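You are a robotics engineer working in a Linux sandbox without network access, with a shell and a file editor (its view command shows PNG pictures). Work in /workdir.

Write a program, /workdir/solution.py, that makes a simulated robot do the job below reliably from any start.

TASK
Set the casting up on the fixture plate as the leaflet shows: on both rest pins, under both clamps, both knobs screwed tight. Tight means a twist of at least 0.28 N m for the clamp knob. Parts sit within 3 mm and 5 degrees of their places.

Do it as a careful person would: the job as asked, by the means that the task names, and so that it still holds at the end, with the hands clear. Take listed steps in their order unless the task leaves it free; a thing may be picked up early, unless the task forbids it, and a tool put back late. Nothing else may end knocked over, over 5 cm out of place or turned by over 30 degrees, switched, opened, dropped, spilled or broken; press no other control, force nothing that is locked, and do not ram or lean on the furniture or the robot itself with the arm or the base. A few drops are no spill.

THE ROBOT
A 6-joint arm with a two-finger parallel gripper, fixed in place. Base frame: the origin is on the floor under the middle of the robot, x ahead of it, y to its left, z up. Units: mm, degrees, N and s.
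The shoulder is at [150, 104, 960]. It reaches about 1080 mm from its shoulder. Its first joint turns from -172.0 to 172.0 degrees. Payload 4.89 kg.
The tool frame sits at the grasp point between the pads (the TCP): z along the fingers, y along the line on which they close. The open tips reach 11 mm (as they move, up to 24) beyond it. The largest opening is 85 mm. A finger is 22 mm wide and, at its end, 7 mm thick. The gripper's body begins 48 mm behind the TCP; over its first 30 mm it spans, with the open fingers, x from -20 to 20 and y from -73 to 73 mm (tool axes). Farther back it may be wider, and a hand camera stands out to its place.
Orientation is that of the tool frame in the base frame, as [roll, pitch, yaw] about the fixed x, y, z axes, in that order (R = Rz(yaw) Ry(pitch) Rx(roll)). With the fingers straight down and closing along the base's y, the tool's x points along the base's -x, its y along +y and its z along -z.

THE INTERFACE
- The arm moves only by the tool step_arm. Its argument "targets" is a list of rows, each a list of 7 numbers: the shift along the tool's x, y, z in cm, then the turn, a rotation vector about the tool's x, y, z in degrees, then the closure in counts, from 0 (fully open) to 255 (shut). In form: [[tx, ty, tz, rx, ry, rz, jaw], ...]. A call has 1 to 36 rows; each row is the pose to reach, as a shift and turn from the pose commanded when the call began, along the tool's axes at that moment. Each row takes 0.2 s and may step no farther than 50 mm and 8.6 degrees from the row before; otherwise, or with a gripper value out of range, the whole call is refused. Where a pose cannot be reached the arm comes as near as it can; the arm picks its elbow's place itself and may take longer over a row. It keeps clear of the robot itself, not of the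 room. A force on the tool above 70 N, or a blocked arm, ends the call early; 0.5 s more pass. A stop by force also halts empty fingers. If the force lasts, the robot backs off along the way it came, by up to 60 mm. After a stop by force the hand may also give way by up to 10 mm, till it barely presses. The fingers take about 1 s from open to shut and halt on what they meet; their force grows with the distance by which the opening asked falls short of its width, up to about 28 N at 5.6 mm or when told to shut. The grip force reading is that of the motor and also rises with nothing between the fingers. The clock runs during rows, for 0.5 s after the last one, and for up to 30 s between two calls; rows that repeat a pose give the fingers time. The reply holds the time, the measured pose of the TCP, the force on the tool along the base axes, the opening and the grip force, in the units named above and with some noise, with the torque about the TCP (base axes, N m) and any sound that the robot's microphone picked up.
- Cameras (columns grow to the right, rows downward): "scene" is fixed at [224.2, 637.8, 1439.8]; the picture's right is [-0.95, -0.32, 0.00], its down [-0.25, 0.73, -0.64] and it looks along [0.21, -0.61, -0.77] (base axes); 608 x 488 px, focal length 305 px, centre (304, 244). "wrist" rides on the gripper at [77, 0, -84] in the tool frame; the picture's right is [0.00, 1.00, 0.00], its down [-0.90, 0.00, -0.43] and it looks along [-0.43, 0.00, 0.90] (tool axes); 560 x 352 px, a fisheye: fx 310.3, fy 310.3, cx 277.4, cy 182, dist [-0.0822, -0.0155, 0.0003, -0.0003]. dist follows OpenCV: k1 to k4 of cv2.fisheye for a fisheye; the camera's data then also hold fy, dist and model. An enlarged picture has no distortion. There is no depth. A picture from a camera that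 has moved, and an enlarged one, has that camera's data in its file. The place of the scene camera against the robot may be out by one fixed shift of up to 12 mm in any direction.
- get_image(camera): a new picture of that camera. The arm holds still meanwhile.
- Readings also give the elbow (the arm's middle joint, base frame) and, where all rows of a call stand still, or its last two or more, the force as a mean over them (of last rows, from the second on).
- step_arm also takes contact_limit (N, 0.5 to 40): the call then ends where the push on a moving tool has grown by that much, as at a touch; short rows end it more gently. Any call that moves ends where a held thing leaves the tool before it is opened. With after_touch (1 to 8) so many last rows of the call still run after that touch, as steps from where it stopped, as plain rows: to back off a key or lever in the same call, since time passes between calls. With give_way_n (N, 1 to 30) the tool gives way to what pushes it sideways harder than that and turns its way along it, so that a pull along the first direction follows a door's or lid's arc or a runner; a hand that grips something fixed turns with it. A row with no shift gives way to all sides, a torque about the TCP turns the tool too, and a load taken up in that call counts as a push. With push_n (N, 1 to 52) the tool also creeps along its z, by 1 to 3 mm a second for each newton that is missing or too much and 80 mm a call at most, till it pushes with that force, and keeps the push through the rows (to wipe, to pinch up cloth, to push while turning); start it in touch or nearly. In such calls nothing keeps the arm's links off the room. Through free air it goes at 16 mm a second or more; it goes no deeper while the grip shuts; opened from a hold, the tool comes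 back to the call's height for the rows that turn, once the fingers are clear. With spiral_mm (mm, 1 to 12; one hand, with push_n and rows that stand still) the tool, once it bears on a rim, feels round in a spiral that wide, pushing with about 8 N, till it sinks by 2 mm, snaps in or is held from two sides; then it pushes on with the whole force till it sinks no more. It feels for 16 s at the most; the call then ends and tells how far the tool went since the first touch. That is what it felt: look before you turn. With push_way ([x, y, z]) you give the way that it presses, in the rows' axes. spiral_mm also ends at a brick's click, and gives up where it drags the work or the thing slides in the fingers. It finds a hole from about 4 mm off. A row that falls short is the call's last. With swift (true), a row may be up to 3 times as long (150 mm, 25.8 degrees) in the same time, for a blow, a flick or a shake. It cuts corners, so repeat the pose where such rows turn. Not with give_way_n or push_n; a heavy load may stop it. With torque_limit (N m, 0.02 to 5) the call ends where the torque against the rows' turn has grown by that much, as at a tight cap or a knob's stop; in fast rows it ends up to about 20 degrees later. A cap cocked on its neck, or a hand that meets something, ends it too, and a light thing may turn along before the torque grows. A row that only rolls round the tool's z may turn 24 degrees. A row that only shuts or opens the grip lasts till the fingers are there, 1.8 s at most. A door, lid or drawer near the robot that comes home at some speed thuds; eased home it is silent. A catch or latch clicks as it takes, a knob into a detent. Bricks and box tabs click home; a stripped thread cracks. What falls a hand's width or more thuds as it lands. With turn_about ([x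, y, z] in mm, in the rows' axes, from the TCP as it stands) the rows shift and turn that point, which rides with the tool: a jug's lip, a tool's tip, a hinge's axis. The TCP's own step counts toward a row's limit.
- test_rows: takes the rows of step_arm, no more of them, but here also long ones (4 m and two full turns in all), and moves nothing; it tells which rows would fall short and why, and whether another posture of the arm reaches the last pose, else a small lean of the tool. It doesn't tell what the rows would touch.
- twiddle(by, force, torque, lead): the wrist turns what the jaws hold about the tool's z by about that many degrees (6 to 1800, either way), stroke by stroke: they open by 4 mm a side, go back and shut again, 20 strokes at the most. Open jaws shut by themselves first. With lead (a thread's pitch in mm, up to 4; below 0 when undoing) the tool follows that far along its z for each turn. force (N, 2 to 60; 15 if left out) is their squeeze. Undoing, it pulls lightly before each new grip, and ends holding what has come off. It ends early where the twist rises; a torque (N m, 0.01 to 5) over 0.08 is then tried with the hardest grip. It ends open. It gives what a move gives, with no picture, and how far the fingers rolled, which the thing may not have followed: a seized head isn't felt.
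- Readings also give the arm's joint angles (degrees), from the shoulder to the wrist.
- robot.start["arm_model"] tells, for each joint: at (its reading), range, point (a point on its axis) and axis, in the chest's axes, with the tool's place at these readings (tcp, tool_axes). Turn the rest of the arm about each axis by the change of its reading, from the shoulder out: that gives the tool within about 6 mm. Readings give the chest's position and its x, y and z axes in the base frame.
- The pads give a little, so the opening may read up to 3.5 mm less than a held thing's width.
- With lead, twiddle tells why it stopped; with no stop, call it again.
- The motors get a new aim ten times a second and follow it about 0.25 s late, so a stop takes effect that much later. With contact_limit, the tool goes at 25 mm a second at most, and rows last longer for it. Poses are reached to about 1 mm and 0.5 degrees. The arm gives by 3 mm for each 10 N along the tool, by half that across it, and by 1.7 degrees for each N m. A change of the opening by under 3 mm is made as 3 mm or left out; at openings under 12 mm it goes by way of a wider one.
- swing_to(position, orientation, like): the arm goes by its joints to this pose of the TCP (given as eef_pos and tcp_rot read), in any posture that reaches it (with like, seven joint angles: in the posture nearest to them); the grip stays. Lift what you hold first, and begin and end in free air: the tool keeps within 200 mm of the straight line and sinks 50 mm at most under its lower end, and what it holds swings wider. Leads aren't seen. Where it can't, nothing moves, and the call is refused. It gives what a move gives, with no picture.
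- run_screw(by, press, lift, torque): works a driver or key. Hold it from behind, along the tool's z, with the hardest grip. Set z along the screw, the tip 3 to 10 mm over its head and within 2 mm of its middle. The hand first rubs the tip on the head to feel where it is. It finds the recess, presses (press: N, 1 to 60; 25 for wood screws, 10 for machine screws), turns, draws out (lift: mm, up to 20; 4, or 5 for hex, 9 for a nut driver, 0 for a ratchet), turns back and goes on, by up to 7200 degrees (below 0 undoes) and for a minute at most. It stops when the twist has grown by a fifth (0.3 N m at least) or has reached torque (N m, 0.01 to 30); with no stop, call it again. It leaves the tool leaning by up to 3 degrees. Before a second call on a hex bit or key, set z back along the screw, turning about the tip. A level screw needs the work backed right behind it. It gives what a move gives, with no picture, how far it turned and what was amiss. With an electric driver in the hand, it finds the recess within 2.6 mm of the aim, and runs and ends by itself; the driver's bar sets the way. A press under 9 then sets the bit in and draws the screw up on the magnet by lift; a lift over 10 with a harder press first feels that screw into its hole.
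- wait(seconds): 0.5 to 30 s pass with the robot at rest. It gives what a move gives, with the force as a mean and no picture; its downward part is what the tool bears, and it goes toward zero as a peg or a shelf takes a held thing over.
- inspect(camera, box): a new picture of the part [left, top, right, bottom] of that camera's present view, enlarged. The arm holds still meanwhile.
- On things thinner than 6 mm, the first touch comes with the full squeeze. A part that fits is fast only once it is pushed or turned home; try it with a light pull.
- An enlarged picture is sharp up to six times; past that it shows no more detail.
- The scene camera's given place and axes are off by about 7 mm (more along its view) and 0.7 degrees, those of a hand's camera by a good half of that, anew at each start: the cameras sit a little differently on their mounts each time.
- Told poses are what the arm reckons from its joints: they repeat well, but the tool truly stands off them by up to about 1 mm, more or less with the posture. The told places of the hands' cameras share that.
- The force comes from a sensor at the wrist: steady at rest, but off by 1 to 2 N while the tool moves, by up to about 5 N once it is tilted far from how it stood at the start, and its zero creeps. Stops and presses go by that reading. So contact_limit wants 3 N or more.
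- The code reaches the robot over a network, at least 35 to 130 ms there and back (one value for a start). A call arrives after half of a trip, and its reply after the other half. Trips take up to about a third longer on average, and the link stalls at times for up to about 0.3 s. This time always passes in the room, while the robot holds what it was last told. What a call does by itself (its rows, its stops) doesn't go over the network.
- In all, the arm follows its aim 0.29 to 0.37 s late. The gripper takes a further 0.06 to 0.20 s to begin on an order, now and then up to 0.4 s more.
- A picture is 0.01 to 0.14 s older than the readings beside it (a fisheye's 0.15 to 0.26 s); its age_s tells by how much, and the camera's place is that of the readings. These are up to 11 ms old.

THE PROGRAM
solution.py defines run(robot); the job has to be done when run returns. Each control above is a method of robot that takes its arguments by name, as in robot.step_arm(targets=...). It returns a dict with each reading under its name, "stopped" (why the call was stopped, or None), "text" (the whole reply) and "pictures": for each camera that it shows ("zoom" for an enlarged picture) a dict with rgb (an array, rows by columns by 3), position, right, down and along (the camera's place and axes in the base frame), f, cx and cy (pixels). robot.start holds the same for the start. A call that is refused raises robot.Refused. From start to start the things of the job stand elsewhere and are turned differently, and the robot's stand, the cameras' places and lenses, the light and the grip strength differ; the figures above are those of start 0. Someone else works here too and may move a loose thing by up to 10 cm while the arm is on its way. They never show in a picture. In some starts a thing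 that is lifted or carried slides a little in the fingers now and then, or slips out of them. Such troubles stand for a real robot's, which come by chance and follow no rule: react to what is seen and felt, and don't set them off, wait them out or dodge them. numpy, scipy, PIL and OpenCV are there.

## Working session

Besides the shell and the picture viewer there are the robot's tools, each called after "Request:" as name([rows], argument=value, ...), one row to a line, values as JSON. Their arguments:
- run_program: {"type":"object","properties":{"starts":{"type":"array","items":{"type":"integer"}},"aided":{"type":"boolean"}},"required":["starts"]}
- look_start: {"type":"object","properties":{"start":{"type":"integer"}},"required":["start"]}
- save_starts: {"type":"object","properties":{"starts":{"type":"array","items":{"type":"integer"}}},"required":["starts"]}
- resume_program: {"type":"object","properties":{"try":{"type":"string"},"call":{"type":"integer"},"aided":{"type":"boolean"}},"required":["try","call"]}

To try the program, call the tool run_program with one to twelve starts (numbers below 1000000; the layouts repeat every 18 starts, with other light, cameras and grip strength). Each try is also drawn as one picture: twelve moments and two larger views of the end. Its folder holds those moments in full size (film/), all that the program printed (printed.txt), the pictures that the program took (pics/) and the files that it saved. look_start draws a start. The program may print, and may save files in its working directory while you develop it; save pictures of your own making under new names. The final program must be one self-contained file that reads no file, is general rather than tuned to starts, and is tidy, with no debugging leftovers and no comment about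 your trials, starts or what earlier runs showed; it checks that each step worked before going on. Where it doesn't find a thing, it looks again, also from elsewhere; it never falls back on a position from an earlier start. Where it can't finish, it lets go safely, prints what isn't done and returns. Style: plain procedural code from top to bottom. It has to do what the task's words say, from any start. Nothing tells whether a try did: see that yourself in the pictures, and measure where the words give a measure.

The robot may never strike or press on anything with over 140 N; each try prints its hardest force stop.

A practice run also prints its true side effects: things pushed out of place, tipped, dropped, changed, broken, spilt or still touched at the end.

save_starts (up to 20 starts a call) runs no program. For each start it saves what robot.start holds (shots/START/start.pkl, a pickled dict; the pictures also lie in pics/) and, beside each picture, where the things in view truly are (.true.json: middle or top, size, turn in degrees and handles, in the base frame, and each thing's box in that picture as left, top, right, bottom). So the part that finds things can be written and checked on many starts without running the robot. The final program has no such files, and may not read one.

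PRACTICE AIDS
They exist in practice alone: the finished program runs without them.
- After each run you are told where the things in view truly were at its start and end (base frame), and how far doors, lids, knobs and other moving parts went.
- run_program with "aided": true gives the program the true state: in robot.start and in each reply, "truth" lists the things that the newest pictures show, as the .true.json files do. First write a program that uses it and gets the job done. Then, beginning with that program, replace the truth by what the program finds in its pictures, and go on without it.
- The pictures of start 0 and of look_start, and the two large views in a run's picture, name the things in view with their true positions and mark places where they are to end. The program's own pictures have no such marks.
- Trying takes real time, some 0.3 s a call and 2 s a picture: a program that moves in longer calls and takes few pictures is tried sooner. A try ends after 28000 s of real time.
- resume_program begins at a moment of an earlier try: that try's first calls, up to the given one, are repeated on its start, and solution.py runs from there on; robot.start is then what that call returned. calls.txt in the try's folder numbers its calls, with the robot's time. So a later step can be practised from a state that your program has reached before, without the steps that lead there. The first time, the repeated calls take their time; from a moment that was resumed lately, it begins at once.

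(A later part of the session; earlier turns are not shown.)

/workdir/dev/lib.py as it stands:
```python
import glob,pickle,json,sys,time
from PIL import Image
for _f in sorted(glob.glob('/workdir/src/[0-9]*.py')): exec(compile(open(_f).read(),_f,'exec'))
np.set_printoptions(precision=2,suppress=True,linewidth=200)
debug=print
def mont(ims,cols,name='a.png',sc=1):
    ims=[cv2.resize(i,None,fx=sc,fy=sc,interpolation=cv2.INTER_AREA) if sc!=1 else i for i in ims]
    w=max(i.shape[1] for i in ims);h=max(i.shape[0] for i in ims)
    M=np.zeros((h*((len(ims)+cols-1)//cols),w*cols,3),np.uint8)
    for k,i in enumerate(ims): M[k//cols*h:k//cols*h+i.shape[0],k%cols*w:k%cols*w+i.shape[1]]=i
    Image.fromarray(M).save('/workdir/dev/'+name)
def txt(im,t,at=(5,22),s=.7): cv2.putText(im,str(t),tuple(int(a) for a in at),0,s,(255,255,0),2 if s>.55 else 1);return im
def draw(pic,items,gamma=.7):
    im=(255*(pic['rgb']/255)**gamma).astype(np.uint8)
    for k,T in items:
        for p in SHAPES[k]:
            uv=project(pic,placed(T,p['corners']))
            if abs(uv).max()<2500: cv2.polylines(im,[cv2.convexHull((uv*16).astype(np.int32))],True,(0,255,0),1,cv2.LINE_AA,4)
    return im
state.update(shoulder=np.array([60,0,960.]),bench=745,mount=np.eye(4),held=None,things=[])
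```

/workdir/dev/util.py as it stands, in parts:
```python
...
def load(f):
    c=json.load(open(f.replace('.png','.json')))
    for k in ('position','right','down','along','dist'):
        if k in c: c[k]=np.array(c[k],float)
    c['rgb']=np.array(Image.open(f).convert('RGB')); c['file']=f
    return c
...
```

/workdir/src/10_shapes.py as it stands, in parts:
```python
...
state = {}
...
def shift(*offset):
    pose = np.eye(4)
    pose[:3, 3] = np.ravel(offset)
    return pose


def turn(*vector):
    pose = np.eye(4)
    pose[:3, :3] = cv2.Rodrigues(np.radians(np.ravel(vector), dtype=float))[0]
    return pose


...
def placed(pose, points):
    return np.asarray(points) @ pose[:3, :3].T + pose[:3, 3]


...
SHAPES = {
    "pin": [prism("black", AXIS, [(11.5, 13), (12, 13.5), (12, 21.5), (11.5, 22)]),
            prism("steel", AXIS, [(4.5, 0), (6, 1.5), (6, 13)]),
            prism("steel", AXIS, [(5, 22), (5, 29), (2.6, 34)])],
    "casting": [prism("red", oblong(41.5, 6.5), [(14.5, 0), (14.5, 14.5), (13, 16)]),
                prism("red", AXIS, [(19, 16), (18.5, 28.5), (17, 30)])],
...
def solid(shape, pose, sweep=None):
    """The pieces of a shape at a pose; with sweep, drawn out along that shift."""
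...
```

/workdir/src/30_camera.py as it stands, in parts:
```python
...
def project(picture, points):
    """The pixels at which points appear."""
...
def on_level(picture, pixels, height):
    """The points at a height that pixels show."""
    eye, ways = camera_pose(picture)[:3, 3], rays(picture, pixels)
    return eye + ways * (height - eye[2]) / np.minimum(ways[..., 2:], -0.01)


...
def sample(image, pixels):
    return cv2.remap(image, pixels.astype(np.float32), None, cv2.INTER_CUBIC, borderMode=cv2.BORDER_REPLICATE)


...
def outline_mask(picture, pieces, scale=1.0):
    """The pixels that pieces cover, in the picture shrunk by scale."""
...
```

Request:
run_program(starts=[0,1,5,6,7,8,9,11,13,14,16,22], aided=true)

```text
start 0: the program ran to its end; ended at 107 s after 54 calls; force stops 0; side effects: none; picture: runs/007_start0/film.png
truly, at the start (base frame, mm): bearing casting middle [321.0, 446.0, 753.0], turned 50.0 degrees; rest pin middle [413.0, 518.0, 755.0], turned 55.0 degrees; heel clamp middle [651.0, 62.0, 746.0], turned 101.0 degrees; rest pin middle [390.0, 438.0, 755.0], turned 42.0 degrees; heel clamp middle [719.0, 374.0, 746.0], turned -140.0 degrees; clamp knob middle [904.0, 224.0, 752.0], turned -121.0 degrees; clamp knob middle [749.0, 126.0, 752.0], turned -95.0 degrees
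truly, at the end (base frame, mm): bearing casting middle [321.0, 446.0, 753.0], turned 50.0 degrees; rest pin middle [413.0, 518.0, 755.0], turned 55.0 degrees; heel clamp middle [651.0, 62.0, 746.0], turned 101.0 degrees; rest pin middle [390.0, 438.0, 755.0], turned 42.0 degrees; heel clamp middle [719.0, 374.0, 746.0], turned -140.0 degrees; clamp knob middle [904.0, 224.0, 752.0], turned -121.0 degrees; clamp knob middle [749.0, 126.0, 752.0], turned -95.0 degrees

start 1: the program ran to its end; ended at 95 s after 52 calls; force stops 0; side effects: none; picture: runs/007_start1/film.png
truly, at the start (base frame, mm): bearing casting middle [48.0, 771.0, 745.0], turned 4.0 degrees; rest pin middle [-66.0, 588.0, 747.0], turned -163.0 degrees; heel clamp middle [358.0, 805.0, 738.0], turned -158.0 degrees; rest pin middle [97.0, 717.0, 747.0], turned 106.0 degrees; heel clamp middle [462.0, 531.0, 738.0], turned 128.0 degrees; clamp knob middle [148.0, 566.0, 744.0], turned -89.0 degrees; clamp knob middle [216.0, 797.0, 744.0], turned -62.0 degrees
truly, at the end (base frame, mm): bearing casting middle [48.0, 771.0, 745.0], turned 4.0 degrees; rest pin middle [-66.0, 588.0, 747.0], turned -163.0 degrees; heel clamp middle [358.0, 805.0, 738.0], turned -158.0 degrees; rest pin middle [97.0, 717.0, 747.0], turned 106.0 degrees; heel clamp middle [462.0, 531.0, 738.0], turned 128.0 degrees; clamp knob middle [148.0, 566.0, 744.0], turned -89.0 degrees; clamp knob middle [216.0, 797.0, 744.0], turned -62.0 degrees; leaflet middle [9.0, 920.0, 863.0], turned 13.0 degrees

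start 5: the program ran to its end; ended at 85 s after 50 calls; force stops 0; side effects: none; picture: runs/007_start5/film.png
truly, at the start (base frame, mm): bearing casting middle [-11.0, 544.0, 755.0], turned -88.0 degrees; rest pin middle [-23.0, 679.0, 757.0], turned 138.0 degrees; heel clamp middle [500.0, 607.0, 748.0], turned 57.0 degrees; rest pin middle [290.0, 477.0, 757.0], turned -1.0 degrees; heel clamp middle [512.0, 709.0, 748.0], turned 56.0 degrees; clamp knob middle [408.0, 459.0, 754.0], turned 167.0 degrees; clamp knob middle [288.0, 533.0, 754.0], turned -77.0 degrees
truly, at the end (base frame, mm): bearing casting middle [-11.0, 544.0, 755.0], turned -88.0 degrees; rest pin middle [-23.0, 679.0, 757.0], turned 138.0 degrees; heel clamp middle [500.0, 607.0, 748.0], turned 57.0 degrees; rest pin middle [290.0, 477.0, 757.0], turned -1.0 degrees; heel clamp middle [512.0, 709.0, 748.0], turned 56.0 degrees; clamp knob middle [408.0, 459.0, 754.0], turned 167.0 degrees; clamp knob middle [288.0, 533.0, 754.0], turned -77.0 degrees; leaflet middle [337.0, 921.0, 873.0], turned 19.0 degrees

start 6: the program ran to its end; ended at 100 s after 54 calls; force stops 0; side effects: none; picture: runs/007_start6/film.png
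truly, at the start (base frame, mm): bearing casting middle [421.0, 579.0, 752.0], turned 98.0 degrees; rest pin middle [522.0, 604.0, 754.0], turned -151.0 degrees; heel clamp middle [633.0, 398.0, 754.0], turned 84.0 degrees; rest pin middle [498.0, 389.0, 754.0], turned -1.0 degrees; heel clamp middle [851.0, 35.0, 745.0], turned 46.0 degrees; clamp knob middle [874.0, 226.0, 751.0], turned 147.0 degrees; clamp knob middle [813.0, 91.0, 751.0], turned 141.0 degrees
truly, at the end (base frame, mm): bearing casting middle [421.0, 579.0, 752.0], turned 98.0 degrees; rest pin middle [522.0, 604.0, 754.0], turned -151.0 degrees; heel clamp middle [633.0, 398.0, 754.0], turned 84.0 degrees; rest pin middle [498.0, 389.0, 754.0], turned -1.0 degrees; heel clamp middle [851.0, 35.0, 745.0], turned 46.0 degrees; clamp knob middle [874.0, 226.0, 751.0], turned 147.0 degrees; clamp knob middle [813.0, 91.0, 751.0], turned 141.0 degrees

start 7: the program ran to its end; ended at 88 s after 50 calls; force stops 0; side effects: none; picture: runs/007_start7/film.png
truly, at the start (base frame, mm): bearing casting middle [39.0, 635.0, 747.0], turned -177.0 degrees; rest pin middle [76.0, 761.0, 749.0], turned -41.0 degrees; heel clamp middle [557.0, 481.0, 740.0], turned -2.0 degrees; rest pin middle [107.0, 485.0, 749.0], turned 23.0 degrees; heel clamp middle [574.0, 622.0, 751.0], turned -26.0 degrees; clamp knob middle [262.0, 728.0, 746.0], turned 50.0 degrees; clamp knob middle [387.0, 741.0, 746.0], turned -91.0 degrees
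truly, at the end (base frame, mm): bearing casting middle [39.0, 635.0, 747.0], turned -177.0 degrees; rest pin middle [76.0, 761.0, 749.0], turned -41.0 degrees; heel clamp middle [557.0, 481.0, 740.0], turned -2.0 degrees; rest pin middle [107.0, 485.0, 749.0], turned 23.0 degrees; heel clamp middle [574.0, 622.0, 751.0], turned -26.0 degrees; clamp knob middle [262.0, 728.0, 746.0], turned 50.0 degrees; clamp knob middle [387.0, 741.0, 746.0], turned -91.0 degrees; leaflet middle [263.0, 940.0, 865.0], turned -6.0 degrees

start 8: the program ran to its end; ended at 90 s after 50 calls; force stops 0; side effects: none; picture: runs/007_start8/film.png
truly, at the start (base frame, mm): bearing casting middle [66.0, 735.0, 761.0], turned -170.0 degrees; rest pin middle [-146.0, 798.0, 763.0], turned -83.0 degrees; heel clamp middle [310.0, 438.0, 753.0], turned 97.0 degrees; rest pin middle [205.0, 498.0, 763.0], turned 113.0 degrees; heel clamp middle [414.0, 642.0, 753.0], turned -134.0 degrees; clamp knob middle [264.0, 736.0, 759.0], turned 162.0 degrees; clamp knob middle [194.0, 770.0, 759.0], turned 87.0 degrees
truly, at the end (base frame, mm): bearing casting middle [66.0, 735.0, 761.0], turned -170.0 degrees; rest pin middle [-146.0, 798.0, 763.0], turned -83.0 degrees; heel clamp middle [310.0, 438.0, 753.0], turned 97.0 degrees; rest pin middle [205.0, 498.0, 763.0], turned 113.0 degrees; heel clamp middle [414.0, 642.0, 753.0], turned -134.0 degrees; clamp knob middle [264.0, 736.0, 759.0], turned 162.0 degrees; clamp knob middle [194.0, 770.0, 759.0], turned 87.0 degrees; leaflet middle [109.0, 910.0, 878.0], turned 6.0 degrees

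start 9: the program ran to its end; ended at 90 s after 50 calls; force stops 0; side effects: none; picture: runs/007_start9/film.png
truly, at the start (base frame, mm): bearing casting middle [619.0, -339.0, 755.0], turned -72.0 degrees; rest pin middle [644.0, -535.0, 757.0], turned 62.0 degrees; heel clamp middle [385.0, -670.0, 759.0], turned 23.0 degrees; rest pin middle [580.0, -488.0, 757.0], turned -96.0 degrees; heel clamp middle [335.0, -830.0, 748.0], turned -173.0 degrees; clamp knob middle [515.0, -598.0, 754.0], turned 69.0 degrees; clamp knob middle [308.0, -711.0, 754.0], turned 48.0 degrees
truly, at the end (base frame, mm): rest pin middle [644.0, -535.0, 757.0], turned 62.0 degrees; heel clamp middle [385.0, -670.0, 759.0], turned 23.0 degrees; rest pin middle [580.0, -488.0, 757.0], turned -96.0 degrees; heel clamp middle [335.0, -830.0, 748.0], turned -173.0 degrees; clamp knob middle [515.0, -598.0, 754.0], turned 69.0 degrees; clamp knob middle [308.0, -711.0, 754.0], turned 48.0 degrees; leaflet middle [740.0, -656.0, 873.0], turned -130.0 degrees

start 11: the program ran to its end; ended at 89 s after 50 calls; force stops 0; side effects: none; picture: runs/007_start11/film.png
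truly, at the start (base frame, mm): bearing casting middle [275.0, 468.0, 745.0], turned 59.0 degrees; rest pin middle [535.0, 650.0, 747.0], turned 119.0 degrees; heel clamp middle [838.0, 556.0, 738.0], turned 160.0 degrees; heel clamp middle [410.0, 604.0, 746.0], turned 93.0 degrees; clamp knob middle [712.0, 557.0, 743.0], turned -49.0 degrees; clamp knob middle [603.0, 439.0, 743.0], turned 161.0 degrees
truly, at the end (base frame, mm): bearing casting middle [275.0, 468.0, 745.0], turned 59.0 degrees; rest pin middle [535.0, 650.0, 747.0], turned 119.0 degrees; heel clamp middle [838.0, 556.0, 738.0], turned 160.0 degrees; rest pin middle [239.0, 855.0, 747.0], turned -164.0 degrees; heel clamp middle [410.0, 604.0, 746.0], turned 93.0 degrees; clamp knob middle [712.0, 557.0, 743.0], turned -49.0 degrees; clamp knob middle [603.0, 439.0, 743.0], turned 161.0 degrees; leaflet middle [573.0, 826.0, 863.0], turned -11.0 degrees

start 13: the program ran to its end; ended at 89 s after 50 calls; force stops 0; side effects: none; picture: runs/007_start13/film.png
truly, at the start (base frame, mm): bearing casting middle [18.0, 622.0, 753.0], turned 169.0 degrees; rest pin middle [71.0, 724.0, 755.0], turned 122.0 degrees; heel clamp middle [211.0, 738.0, 754.0], turned 51.0 degrees; rest pin middle [131.0, 543.0, 755.0], turned -179.0 degrees; heel clamp middle [389.0, 766.0, 746.0], turned 14.0 degrees; clamp knob middle [473.0, 528.0, 751.0], turned -22.0 degrees; clamp knob middle [290.0, 767.0, 751.0], turned -165.0 degrees
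truly, at the end (base frame, mm): bearing casting middle [18.0, 622.0, 753.0], turned 169.0 degrees; rest pin middle [71.0, 724.0, 755.0], turned 122.0 degrees; heel clamp middle [211.0, 738.0, 754.0], turned 51.0 degrees; rest pin middle [131.0, 543.0, 755.0], turned -179.0 degrees; heel clamp middle [389.0, 766.0, 746.0], turned 14.0 degrees; clamp knob middle [290.0, 767.0, 751.0], turned -165.0 degrees; leaflet middle [104.0, 916.0, 870.0], turned -4.0 degrees

start 14: the program ran to its end; ended at 87 s after 50 calls; force stops 0; side effects: none; picture: runs/007_start14/film.png
truly, at the start (base frame, mm): bearing casting middle [333.0, 530.0, 759.0], turned 115.0 degrees; rest pin middle [532.0, 391.0, 756.0], turned -36.0 degrees; heel clamp middle [825.0, 303.0, 752.0], turned 81.0 degrees; rest pin middle [487.0, 740.0, 761.0], turned 142.0 degrees; heel clamp middle [735.0, 439.0, 761.0], turned 50.0 degrees; clamp knob middle [772.0, 190.0, 758.0], turned -81.0 degrees; clamp knob middle [640.0, 534.0, 758.0], turned 82.0 degrees
truly, at the end (base frame, mm): bearing casting middle [333.0, 530.0, 759.0], turned 115.0 degrees; rest pin middle [532.0, 391.0, 756.0], turned -36.0 degrees; heel clamp middle [825.0, 303.0, 752.0], turned 81.0 degrees; rest pin middle [487.0, 740.0, 761.0], turned 142.0 degrees; heel clamp middle [735.0, 439.0, 761.0], turned 50.0 degrees; clamp knob middle [772.0, 190.0, 758.0], turned -81.0 degrees; clamp knob middle [640.0, 534.0, 758.0], turned 82.0 degrees; leaflet middle [884.0, 589.0, 877.0], turned -35.0 degrees

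start 16: the program ran to its end; ended at 116 s after 59 calls; force stops 0; side effects: none; picture: runs/007_start16/film.png
truly, at the start (base frame, mm): bearing casting middle [362.0, 572.0, 756.0], turned 156.0 degrees; rest pin middle [465.0, 397.0, 758.0], turned 2.0 degrees; heel clamp middle [691.0, 191.0, 757.0], turned -61.0 degrees; rest pin middle [438.0, 309.0, 758.0], turned -135.0 degrees; heel clamp middle [485.0, 172.0, 748.0], turned 28.0 degrees; clamp knob middle [972.0, 173.0, 754.0], turned 143.0 degrees; clamp knob middle [724.0, 334.0, 754.0], turned 47.0 degrees
truly, at the end (base frame, mm): bearing casting middle [362.0, 572.0, 756.0], turned 156.0 degrees; rest pin middle [465.0, 397.0, 758.0], turned 2.0 degrees; heel clamp middle [691.0, 191.0, 757.0], turned -61.0 degrees; rest pin middle [438.0, 309.0, 758.0], turned -135.0 degrees; heel clamp middle [485.0, 172.0, 748.0], turned 28.0 degrees; clamp knob middle [972.0, 173.0, 754.0], turned 143.0 degrees; clamp knob middle [724.0, 334.0, 754.0], turned 47.0 degrees; leaflet middle [845.0, 488.0, 873.0], turned -51.0 degrees

start 22: the program ran to its end; ended at 85 s after 50 calls; force stops 0; side effects: none; picture: runs/007_start22/film.png
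truly, at the start (base frame, mm): bearing casting middle [716.0, 31.0, 746.0], turned 79.0 degrees; rest pin middle [552.0, -180.0, 748.0], turned -96.0 degrees; heel clamp middle [851.0, -541.0, 739.0], turned -150.0 degrees; rest pin middle [716.0, -380.0, 743.0], turned -62.0 degrees; heel clamp middle [707.0, -530.0, 749.0], turned -42.0 degrees; clamp knob middle [724.0, -432.0, 744.0], turned -46.0 degrees; clamp knob middle [706.0, -298.0, 744.0], turned -164.0 degrees
truly, at the end (base frame, mm): bearing casting middle [716.0, 31.0, 746.0], turned 79.0 degrees; rest pin middle [552.0, -180.0, 748.0], turned -96.0 degrees; heel clamp middle [851.0, -541.0, 739.0], turned -150.0 degrees; rest pin middle [716.0, -380.0, 743.0], turned -62.0 degrees; heel clamp middle [707.0, -530.0, 749.0], turned -42.0 degrees; clamp knob middle [724.0, -432.0, 744.0], turned -46.0 degrees; clamp knob middle [706.0, -298.0, 744.0], turned -164.0 degrees; leaflet middle [873.0, -272.0, 863.0], turned -87.0 degrees
```

```bash
cd /workdir; tail -n 20 runs/007*/debug.txt | grep -v '^$'
```

```text
==> runs/007_start0/debug.txt <==
[5] [598.57 315.39 753.79]
[25] calibration [-0.74  0.85 -4.75 -0.05  0.13 -0.07] [597.56 315.27 758.18] [14, 12, 10, 12, 14] 0.2376756125546426
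[38] leaflet [-10.57 186.02 -20.     0.     0.     1.2 ]
==> runs/007_start1/debug.txt <==
[5] [107.04 649.51 755.12]
[25] calibration [-1.87  2.45  3.47  0.29  0.28  0.6 ] [106.91 651.66 751.32] [13, 12, 11, 8, 11] 0.2321873257554909
[37] leaflet [-43.88 185.11 -20.     0.     0.     2.73]
==> runs/007_start11/debug.txt <==
[4] [423.22 559.1  753.87]
[24] calibration [ 2.23  2.34  6.72  0.16 -0.22  0.09] [425.43 562.34 748.78] [13, 12, 9, 11, 13] 0.14239354103248916
[36] leaflet [ 87.65 193.75 -20.     0.     0.     2.06]
==> runs/007_start13/debug.txt <==
[5] [229.03 663.56 749.81]
[26] calibration [ 3.14  4.78 -6.82  0.26 -0.16 -0.03] [227.23 663.98 757.8 ] [14, 13, 10, 11, 12] 0.19807713472407695
[39] leaflet [-115.76  166.59  -20.      0.      0.     -9.05]
==> runs/007_start14/debug.txt <==
[4] [600.6  450.59 764.99]
[23] calibration [-2.    2.26  1.77  0.07 -0.4   0.22] [605.95 448.13 764.12] [16, 10, 9, 12, 14] 0.12607534039709542
[35] leaflet [127.92 192.49 -20.     0.     0.     5.88]
==> runs/007_start16/debug.txt <==
[4] [604.34 283.51 759.58]
[24] calibration [-4.12 -0.53 -1.29 -0.09 -0.29  0.14] [606.38 277.96 760.92] [14, 11, 9, 10, 13] 0.16841017075462109
[36] leaflet [ 21.06 220.5  -20.     0.     0.    -8.84]
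==> runs/007_start22/debug.txt <==
[4] [ 619.85 -333.46  744.45]
[24] calibration [ 0.37 -2.52 -6.43 -0.13 -0.45 -0.2 ] [ 613.67 -334.57  750.05] [14, 10, 6, 7, 10] 0.22865992637886584
[37] leaflet [-47.61 166.12 -20.     0.     0.    -0.45]
==> runs/007_start5/debug.txt <==
[5] [253.17 630.58 758.46]
[24] calibration [4.33 3.79 0.21 0.12 0.18 0.16] [248.11 635.   759.39] [15, 10, 9, 12, 15] 0.21511373392676045
[36] leaflet [131.13 187.64 -20.     0.     0.    15.76]
==> runs/007_start6/debug.txt <==
[4] [627.86 283.43 759.06]
[24] calibration [-1.61 -0.43  2.91 -0.07 -0.15 -0.43] [630.12 280.81 756.92] [14, 12, 11, 12, 14] 0.1652566436955522
[36] leaflet [-18.49 211.48 -20.     0.     0.     0.09]
==> runs/007_start7/debug.txt <==
[5] [342.34 636.77 751.26]
[24] calibration [ 0.08  1.72 -2.37  0.35 -0.21  0.2 ] [342.92 634.33 752.11] [16, 12, 10, 12, 14] 0.18320037204850048
[36] leaflet [-87.85 210.61 -20.     0.     0.    -6.59]
==> runs/007_start8/debug.txt <==
[5] [159.95 624.65 772.56]
[26] calibration [ 0.49  3.03  8.28  0.19  0.04 -0.11] [160.35 629.65 765.82] [16, 15, 9, 13, 16] 0.11728584666003222
[38] leaflet [-24.25 187.37 -20.     0.     0.     0.76]
==> runs/007_start9/debug.txt <==
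[4] [ 474.65 -480.48  760.73]
[25] calibration [ 1.64  1.03  1.86 -0.15 -0.19 -0.01] [ 476.99 -482.29  759.75] [10, 12, 7, 10, 14] 0.10775927247015883
[38] leaflet [-52.75 213.17 -20.     0.     0.     4.47]
```

```bash
cd /workdir/dev; cat >> lib.py <<'E'
def logs(run):
    out=[]
    with open(run+'/log.pkl','rb') as f:
        while True:
            try: out.append(pickle.load(f))
            except EOFError: return out
def restore(e):
    import copy
    state.update(copy.deepcopy(e['state']))
    for p in e.get('pics',[]):
        p['smooth']=cv2.GaussianBlur(p['rgb'].astype(np.float32),(0,0),1.0)
    return e.get('pics')
RUNS=sorted(glob.glob('/workdir/runs/00[67]_*'))
E
python3 - <<'E'
from lib import *
ims=[];cl=[]
for r in RUNS:
    L=logs(r)
    if r.split('start')[1] in ('10','16','11','13','1'): ims+=[p['rgb'] for e in L if e['tag']=='wide' for p in e['pics']]
    for e in L:
        if e['tag']=='close' and e['truth']['name'] in('rest pin','clamp knob'): cl+=[txt(p['rgb'].copy(),r.split('start')[1],(5,50),2) for p in e['pics']]
mont(ims,3,sc=.8);mont(cl,16,'b.png',.22)
E
```

```text
(no output)
```

View /workdir/dev/a.png

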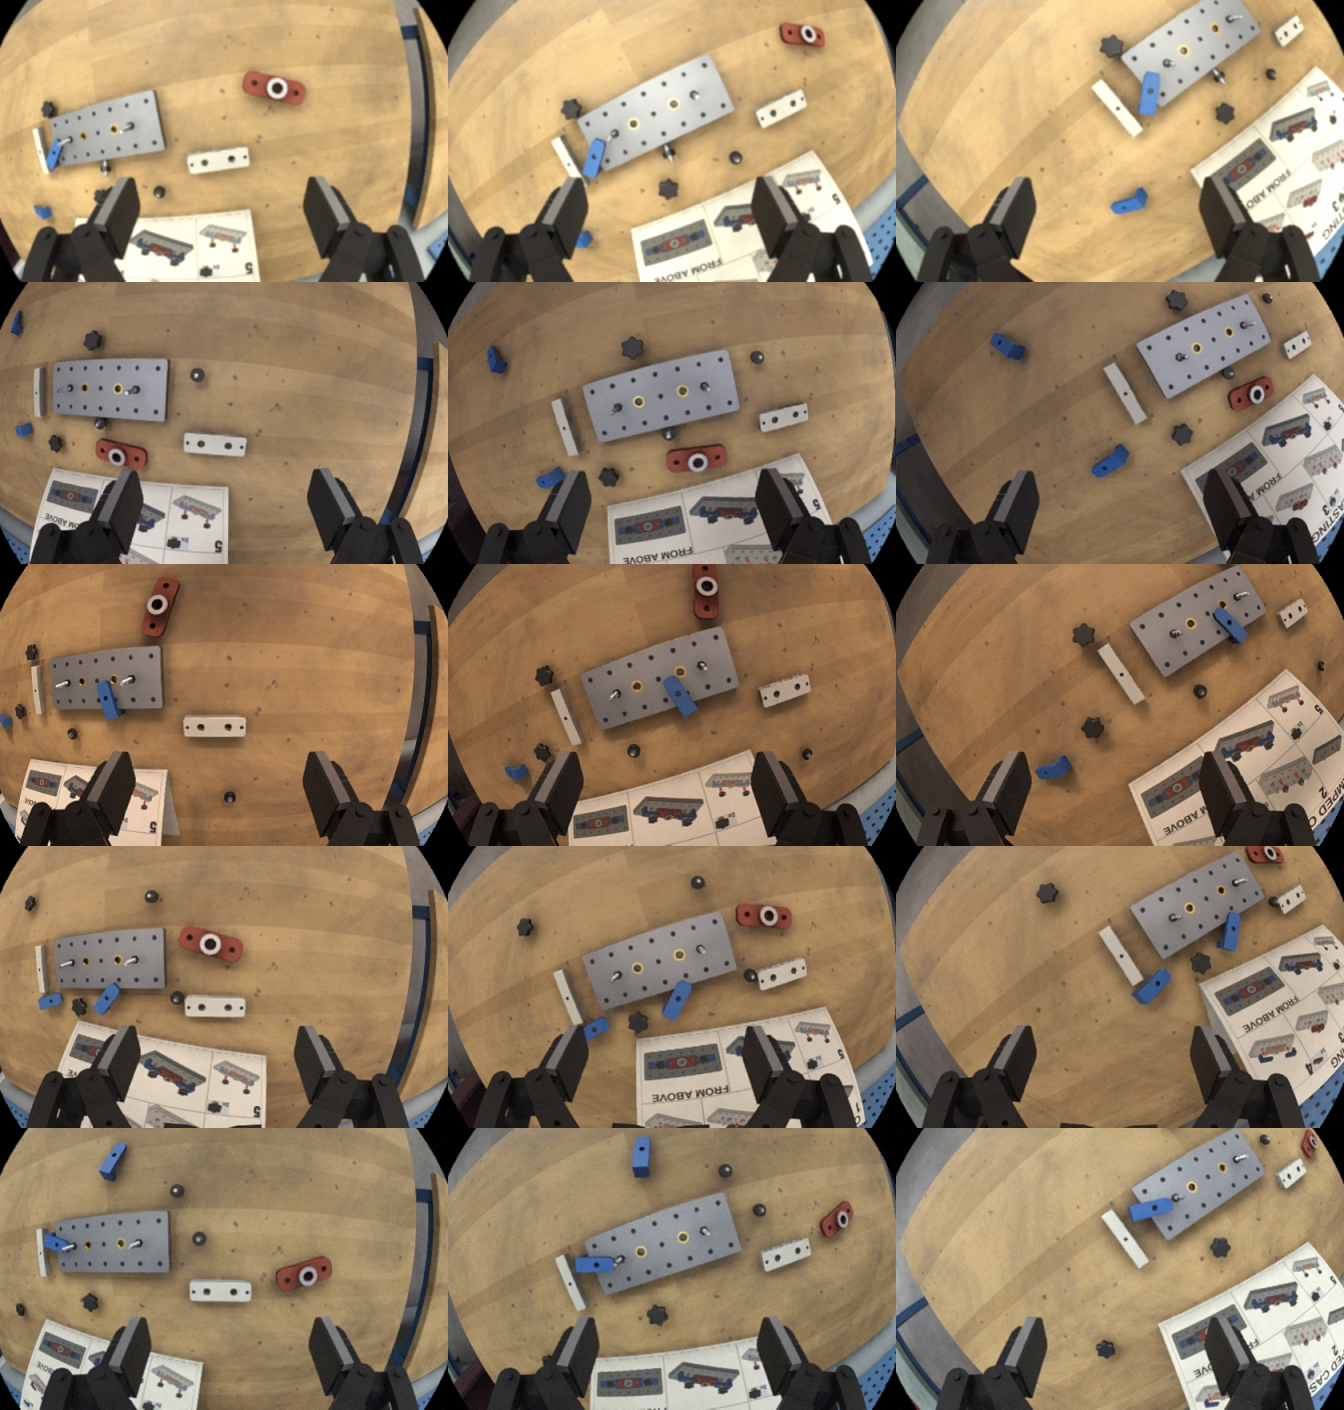

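View /workdir/dev/b.png

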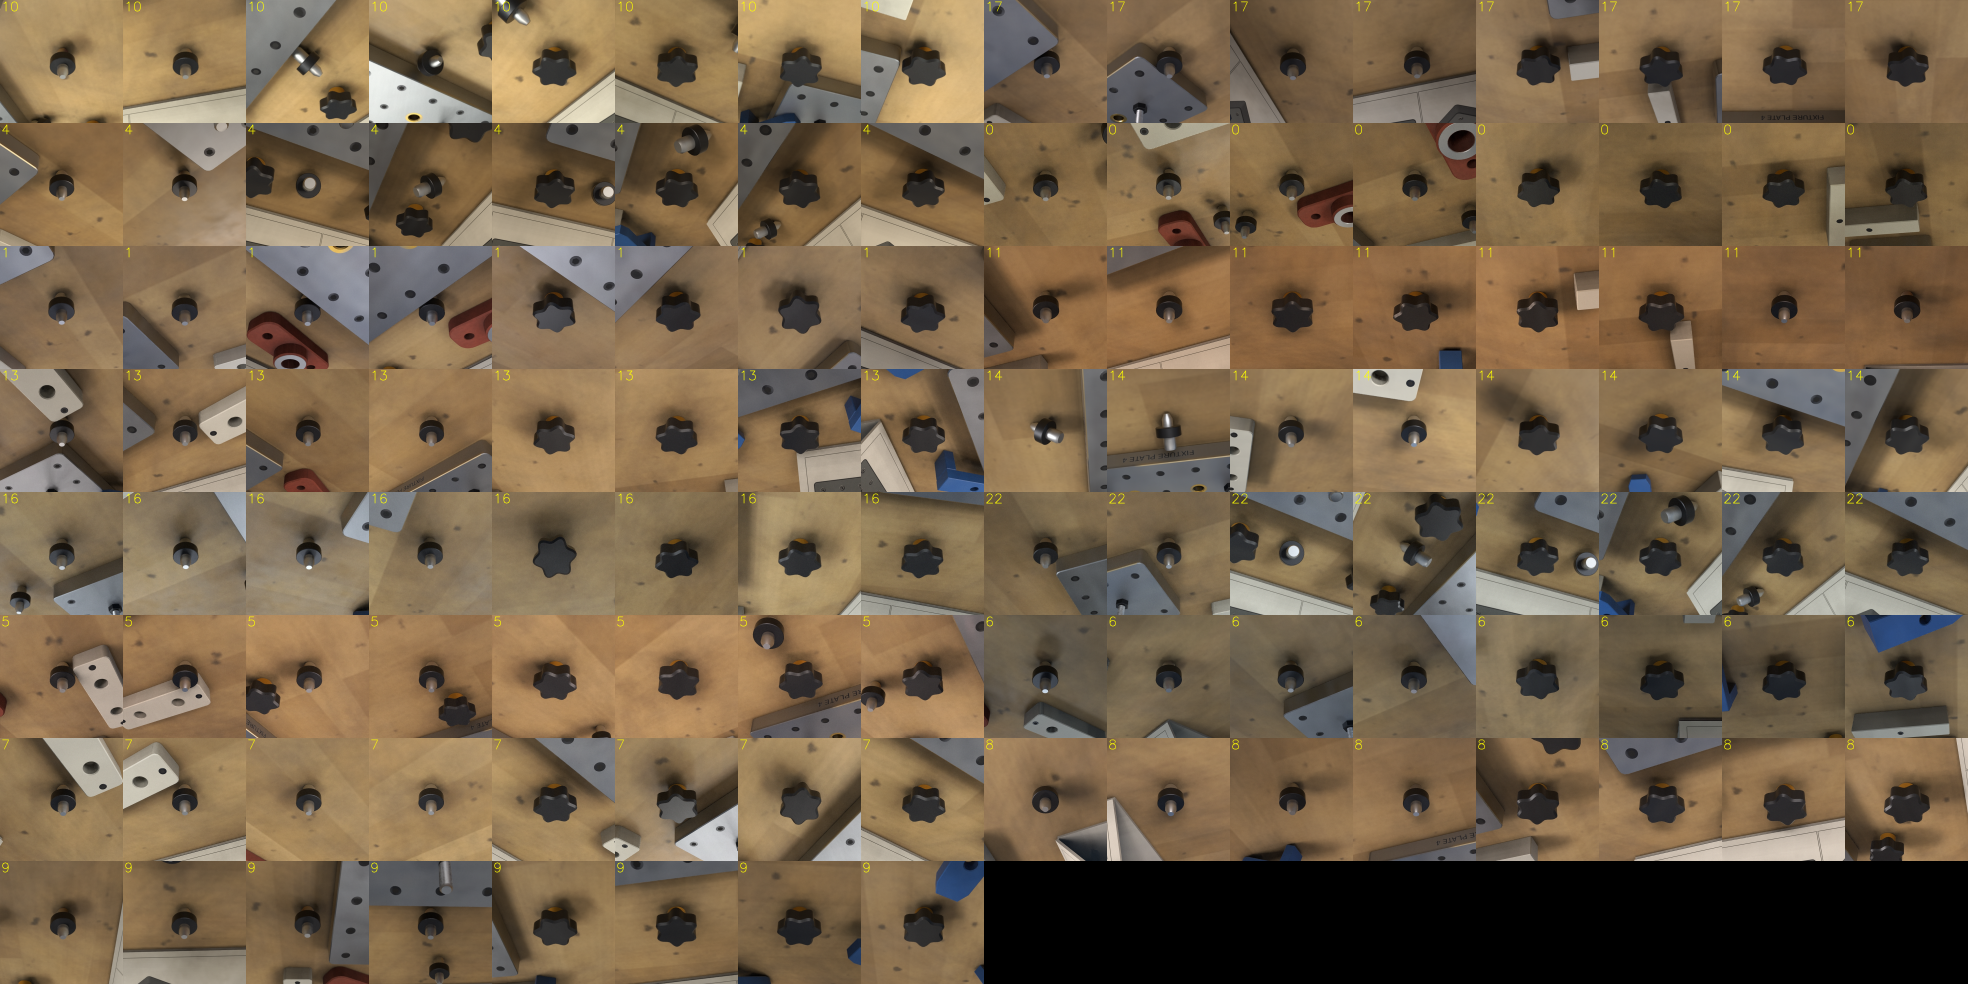

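```bash
cd /workdir/dev; cat >> lib.py <<'E'
KIND={'bearing casting':'casting','rest pin':'pin','heel clamp':'clamp','clamp knob':'knob','leaflet':'leaflet'}
MID={'casting':[0,0,15],'pin':[0,0,17],'clamp':[-3,0,18.5],'knob':[0,0,13.5],'leaflet':[0,96.5,133]}
def tpose(t):
    k=KIND[t['name']]
    return k,shift(t['centre'])@turn(0,0,t['yaw']+(180 if k=='clamp' else 0))@turn(0,t['tilt'],0)@shift(-np.array(MID[k]))
E
cat > t_col.py <<'E'
from lib import *
ims=[]
for r in RUNS:
    L=logs(r);e=[e for e in L if e['tag']=='wide'][0];pics=restore(e);plate=state['things'][0]['pose'];T=[tpose(t) for t in e['truth']]+[('plate',plate)]
    X,Y=np.meshgrid(np.arange(-300,230,.8),np.arange(150,-90,-.8))
    if len(ims)<6:
      for p,z in ((pics[0],-4),(pics[2],5)):
        ims.append(np.clip(sample(p['smooth'],project(p,placed(plate,np.stack([X,Y,0*X+z],-1)))),0,255).astype(np.uint8))
    C={k:[] for k in ['wood','plate','casting','clamp','knob','pin','leaflet']}
    for p in pics:
        l=np.log(p['smooth']+4);f=np.stack([l[...,0]-l[...,1],l[...,2]-l[...,1],l.max(2)],-1)
        fm=outline_mask(p,p['fingers'])
        W=placed(inv(plate),on_level(p,np.stack(np.meshgrid(np.arange(560),np.arange(352)),-1),state['bench']))
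        wood=(abs(W[...,0])<400)&(abs(W[...,1])<200)&(fm==0)
        for k,P in T:
            m=outline_mask(p,solid(SHAPES[k][:1],P));wood&=m==0
            C[k].append(f[(cv2.erode(m,np.ones((5,5)))>0)&(fm==0)])
        C['wood'].append(f[wood])
    w=np.median(np.concatenate(C['wood']),0)
    s=r.split('start')[1].ljust(3)+str(w)
    for k in C:
        v=np.concatenate(C[k])-w
        s+=' %s%s'%(k[:3],np.median(v,0) if k!='wood' else np.percentile(v,[5,95],axis=0).T.ravel())
    print(s.replace('0.','.').replace('  ',' '))
mont(ims,2)
E
python3 t_col.py
```

```text
10 [ .17 -.34 5.41] woo[-.05 .02 -.04 .12 -.26 .12] pla[-.17 .32 -.09] cas[ .37 .13 -.26] cla[-.53 .68 -.05] kno[-.15 .29 -.94] pin[-.1  .24 -.92] lea[-.15 .24 .12]
17 [ .19 -.29 5.12] woo[-.05 .03 -.04 .12 -.28 .14] pla[-.18 .33 -.11] cas[ .39 .15 -.27] cla[-.58 .74 -.09] kno[-.16 .32 -.89] pin[-.12 .28 -.88] lea[-.14 .24 .07]
4 [ .25 -.41 4.86] woo[-.05 .02 -.03 .11 -.36 .18] pla[-.2  .35 -.14] cas[ .41 .14 -.15] cla[-.67 .8 -.14] kno[-.18 .34 -.93] pin[-.14 .27 -.98] lea[-.17 .26 .41]
0 [ .19 -.38 5.09] woo[-.06 .02 -.04 .13 -.27 .18] pla[-.18 .33 -.03] cas[ .39 .14 -.29] cla[-.63 .77 -.23] kno[-.16 .3 -1.04] pin[-.11 .26 -.84] lea[-.14 .24 .17]
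1 [ .19 -.28 5. ] woo[-.06 .02 -.03 .15 -.29 .16] pla[-.18 .33 .05] cas[ .41 .12 -.21] cla[-.6  .76 -.25] kno[-.16 .31 -.84] pin[-.15 .3 -.77] lea[-.15 .24 .16]
11 [ .3 -.4  5.04] woo[-.05 .02 -.04 .11 -.39 .17] pla[-.2  .34 -.16] cas[ .36 .16 -.37] cla[-.58 .76 -.24] kno[-.16 .31 -1.12] pin[-.13 .28 -1.02] lea[-.16 .26 .23]
13 [ .21 -.34 5.09] woo[-.06 .03 -.03 .14 -.36 .15] pla[-.17 .33 -.16] cas[ .4  .14 -.18] cla[-.57 .74 -.11] kno[-.15 .32 -1.05] pin[-.12 .28 -.95] lea[-.15 .25 .19]
14 [ .19 -.33 5.09] woo[-.06 .02 -.03 .15 -.44 .18] pla[-.19 .35 -.2 ] cas[ .37 .17 -.28] cla[-.63 .78 -. ] kno[-.17 .32 -.98] pin[-.16 .31 -.84] lea[-.16 .25 .24]
16 [ .14 -.29 5.11] woo[-.04 .02 -.04 .12 -.32 .2 ] pla[-.17 .33 -.09] cas[ .42 .14 -.27] cla[-.52 .72 .03] kno[-.16 .33 -1. ] pin[-.12 .26 -.89] lea[-.14 .25 .22]
22 [ .15 -.3  4.92] woo[-.07 .02 -.03 .16 -.36 .15] pla[-.19 .34 -.04] cas[ .4  .15 -.18] cla[-.66 .79 .06] kno[-.17 .33 -.86] pin[-.15 .29 -.85] lea[-.16 .25 .36]
5 [ .24 -.35 5.21] woo[-.05 .03 -.04 .14 -.31 .17] pla[-.17 .35 -.19] cas[ .39 .16 -.29] cla[-.49 .69 .04] kno[-.15 .32 -.88] pin[-.09 .27 -.97] lea[-.15 .25 .21]
6 [ .13 -.24 4.83] woo[-.06 .02 -.04 .12 -.3  .16] pla[-.2  .32 .21] cas[ .39 .13 -.31] cla[-.53 .71 .09] kno[-.18 .3 -.75] pin[-.16 .29 -.71] lea[-.14 .22 .16]
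7 [ .18 -.32 5.2 ] woo[-.05 .02 -.04 .11 -.35 .16] pla[-.17 .33 -.18] cas[ .41 .13 -.25] cla[-.56 .71 -.02] kno[-.15 .32 -1.06] pin[-.12 .27 -1.07] lea[-.15 .25 .17]
8 [ .22 -.32 4.98] woo[-.07 .02 -.03 .16 -.45 .16] pla[-.19 .35 -.2 ] cas[ .41 .14 -.24] cla[-.63 .78 -.27] kno[-.18 .35 -1.03] pin[-.11 .27 -1.14] lea[-.17 .25 .34]
9 [ .18 -.32 5.06] woo[-.04 .02 -.04 .11 -.28 .16] pla[-.18 .34 -.11] cas[ .4  .14 -.36] cla[-.62 .77 -.1 ] kno[-.16 .32 -1.05] pin[-.12 .28 -1.1 ] lea[-.14 .24 .13]
```

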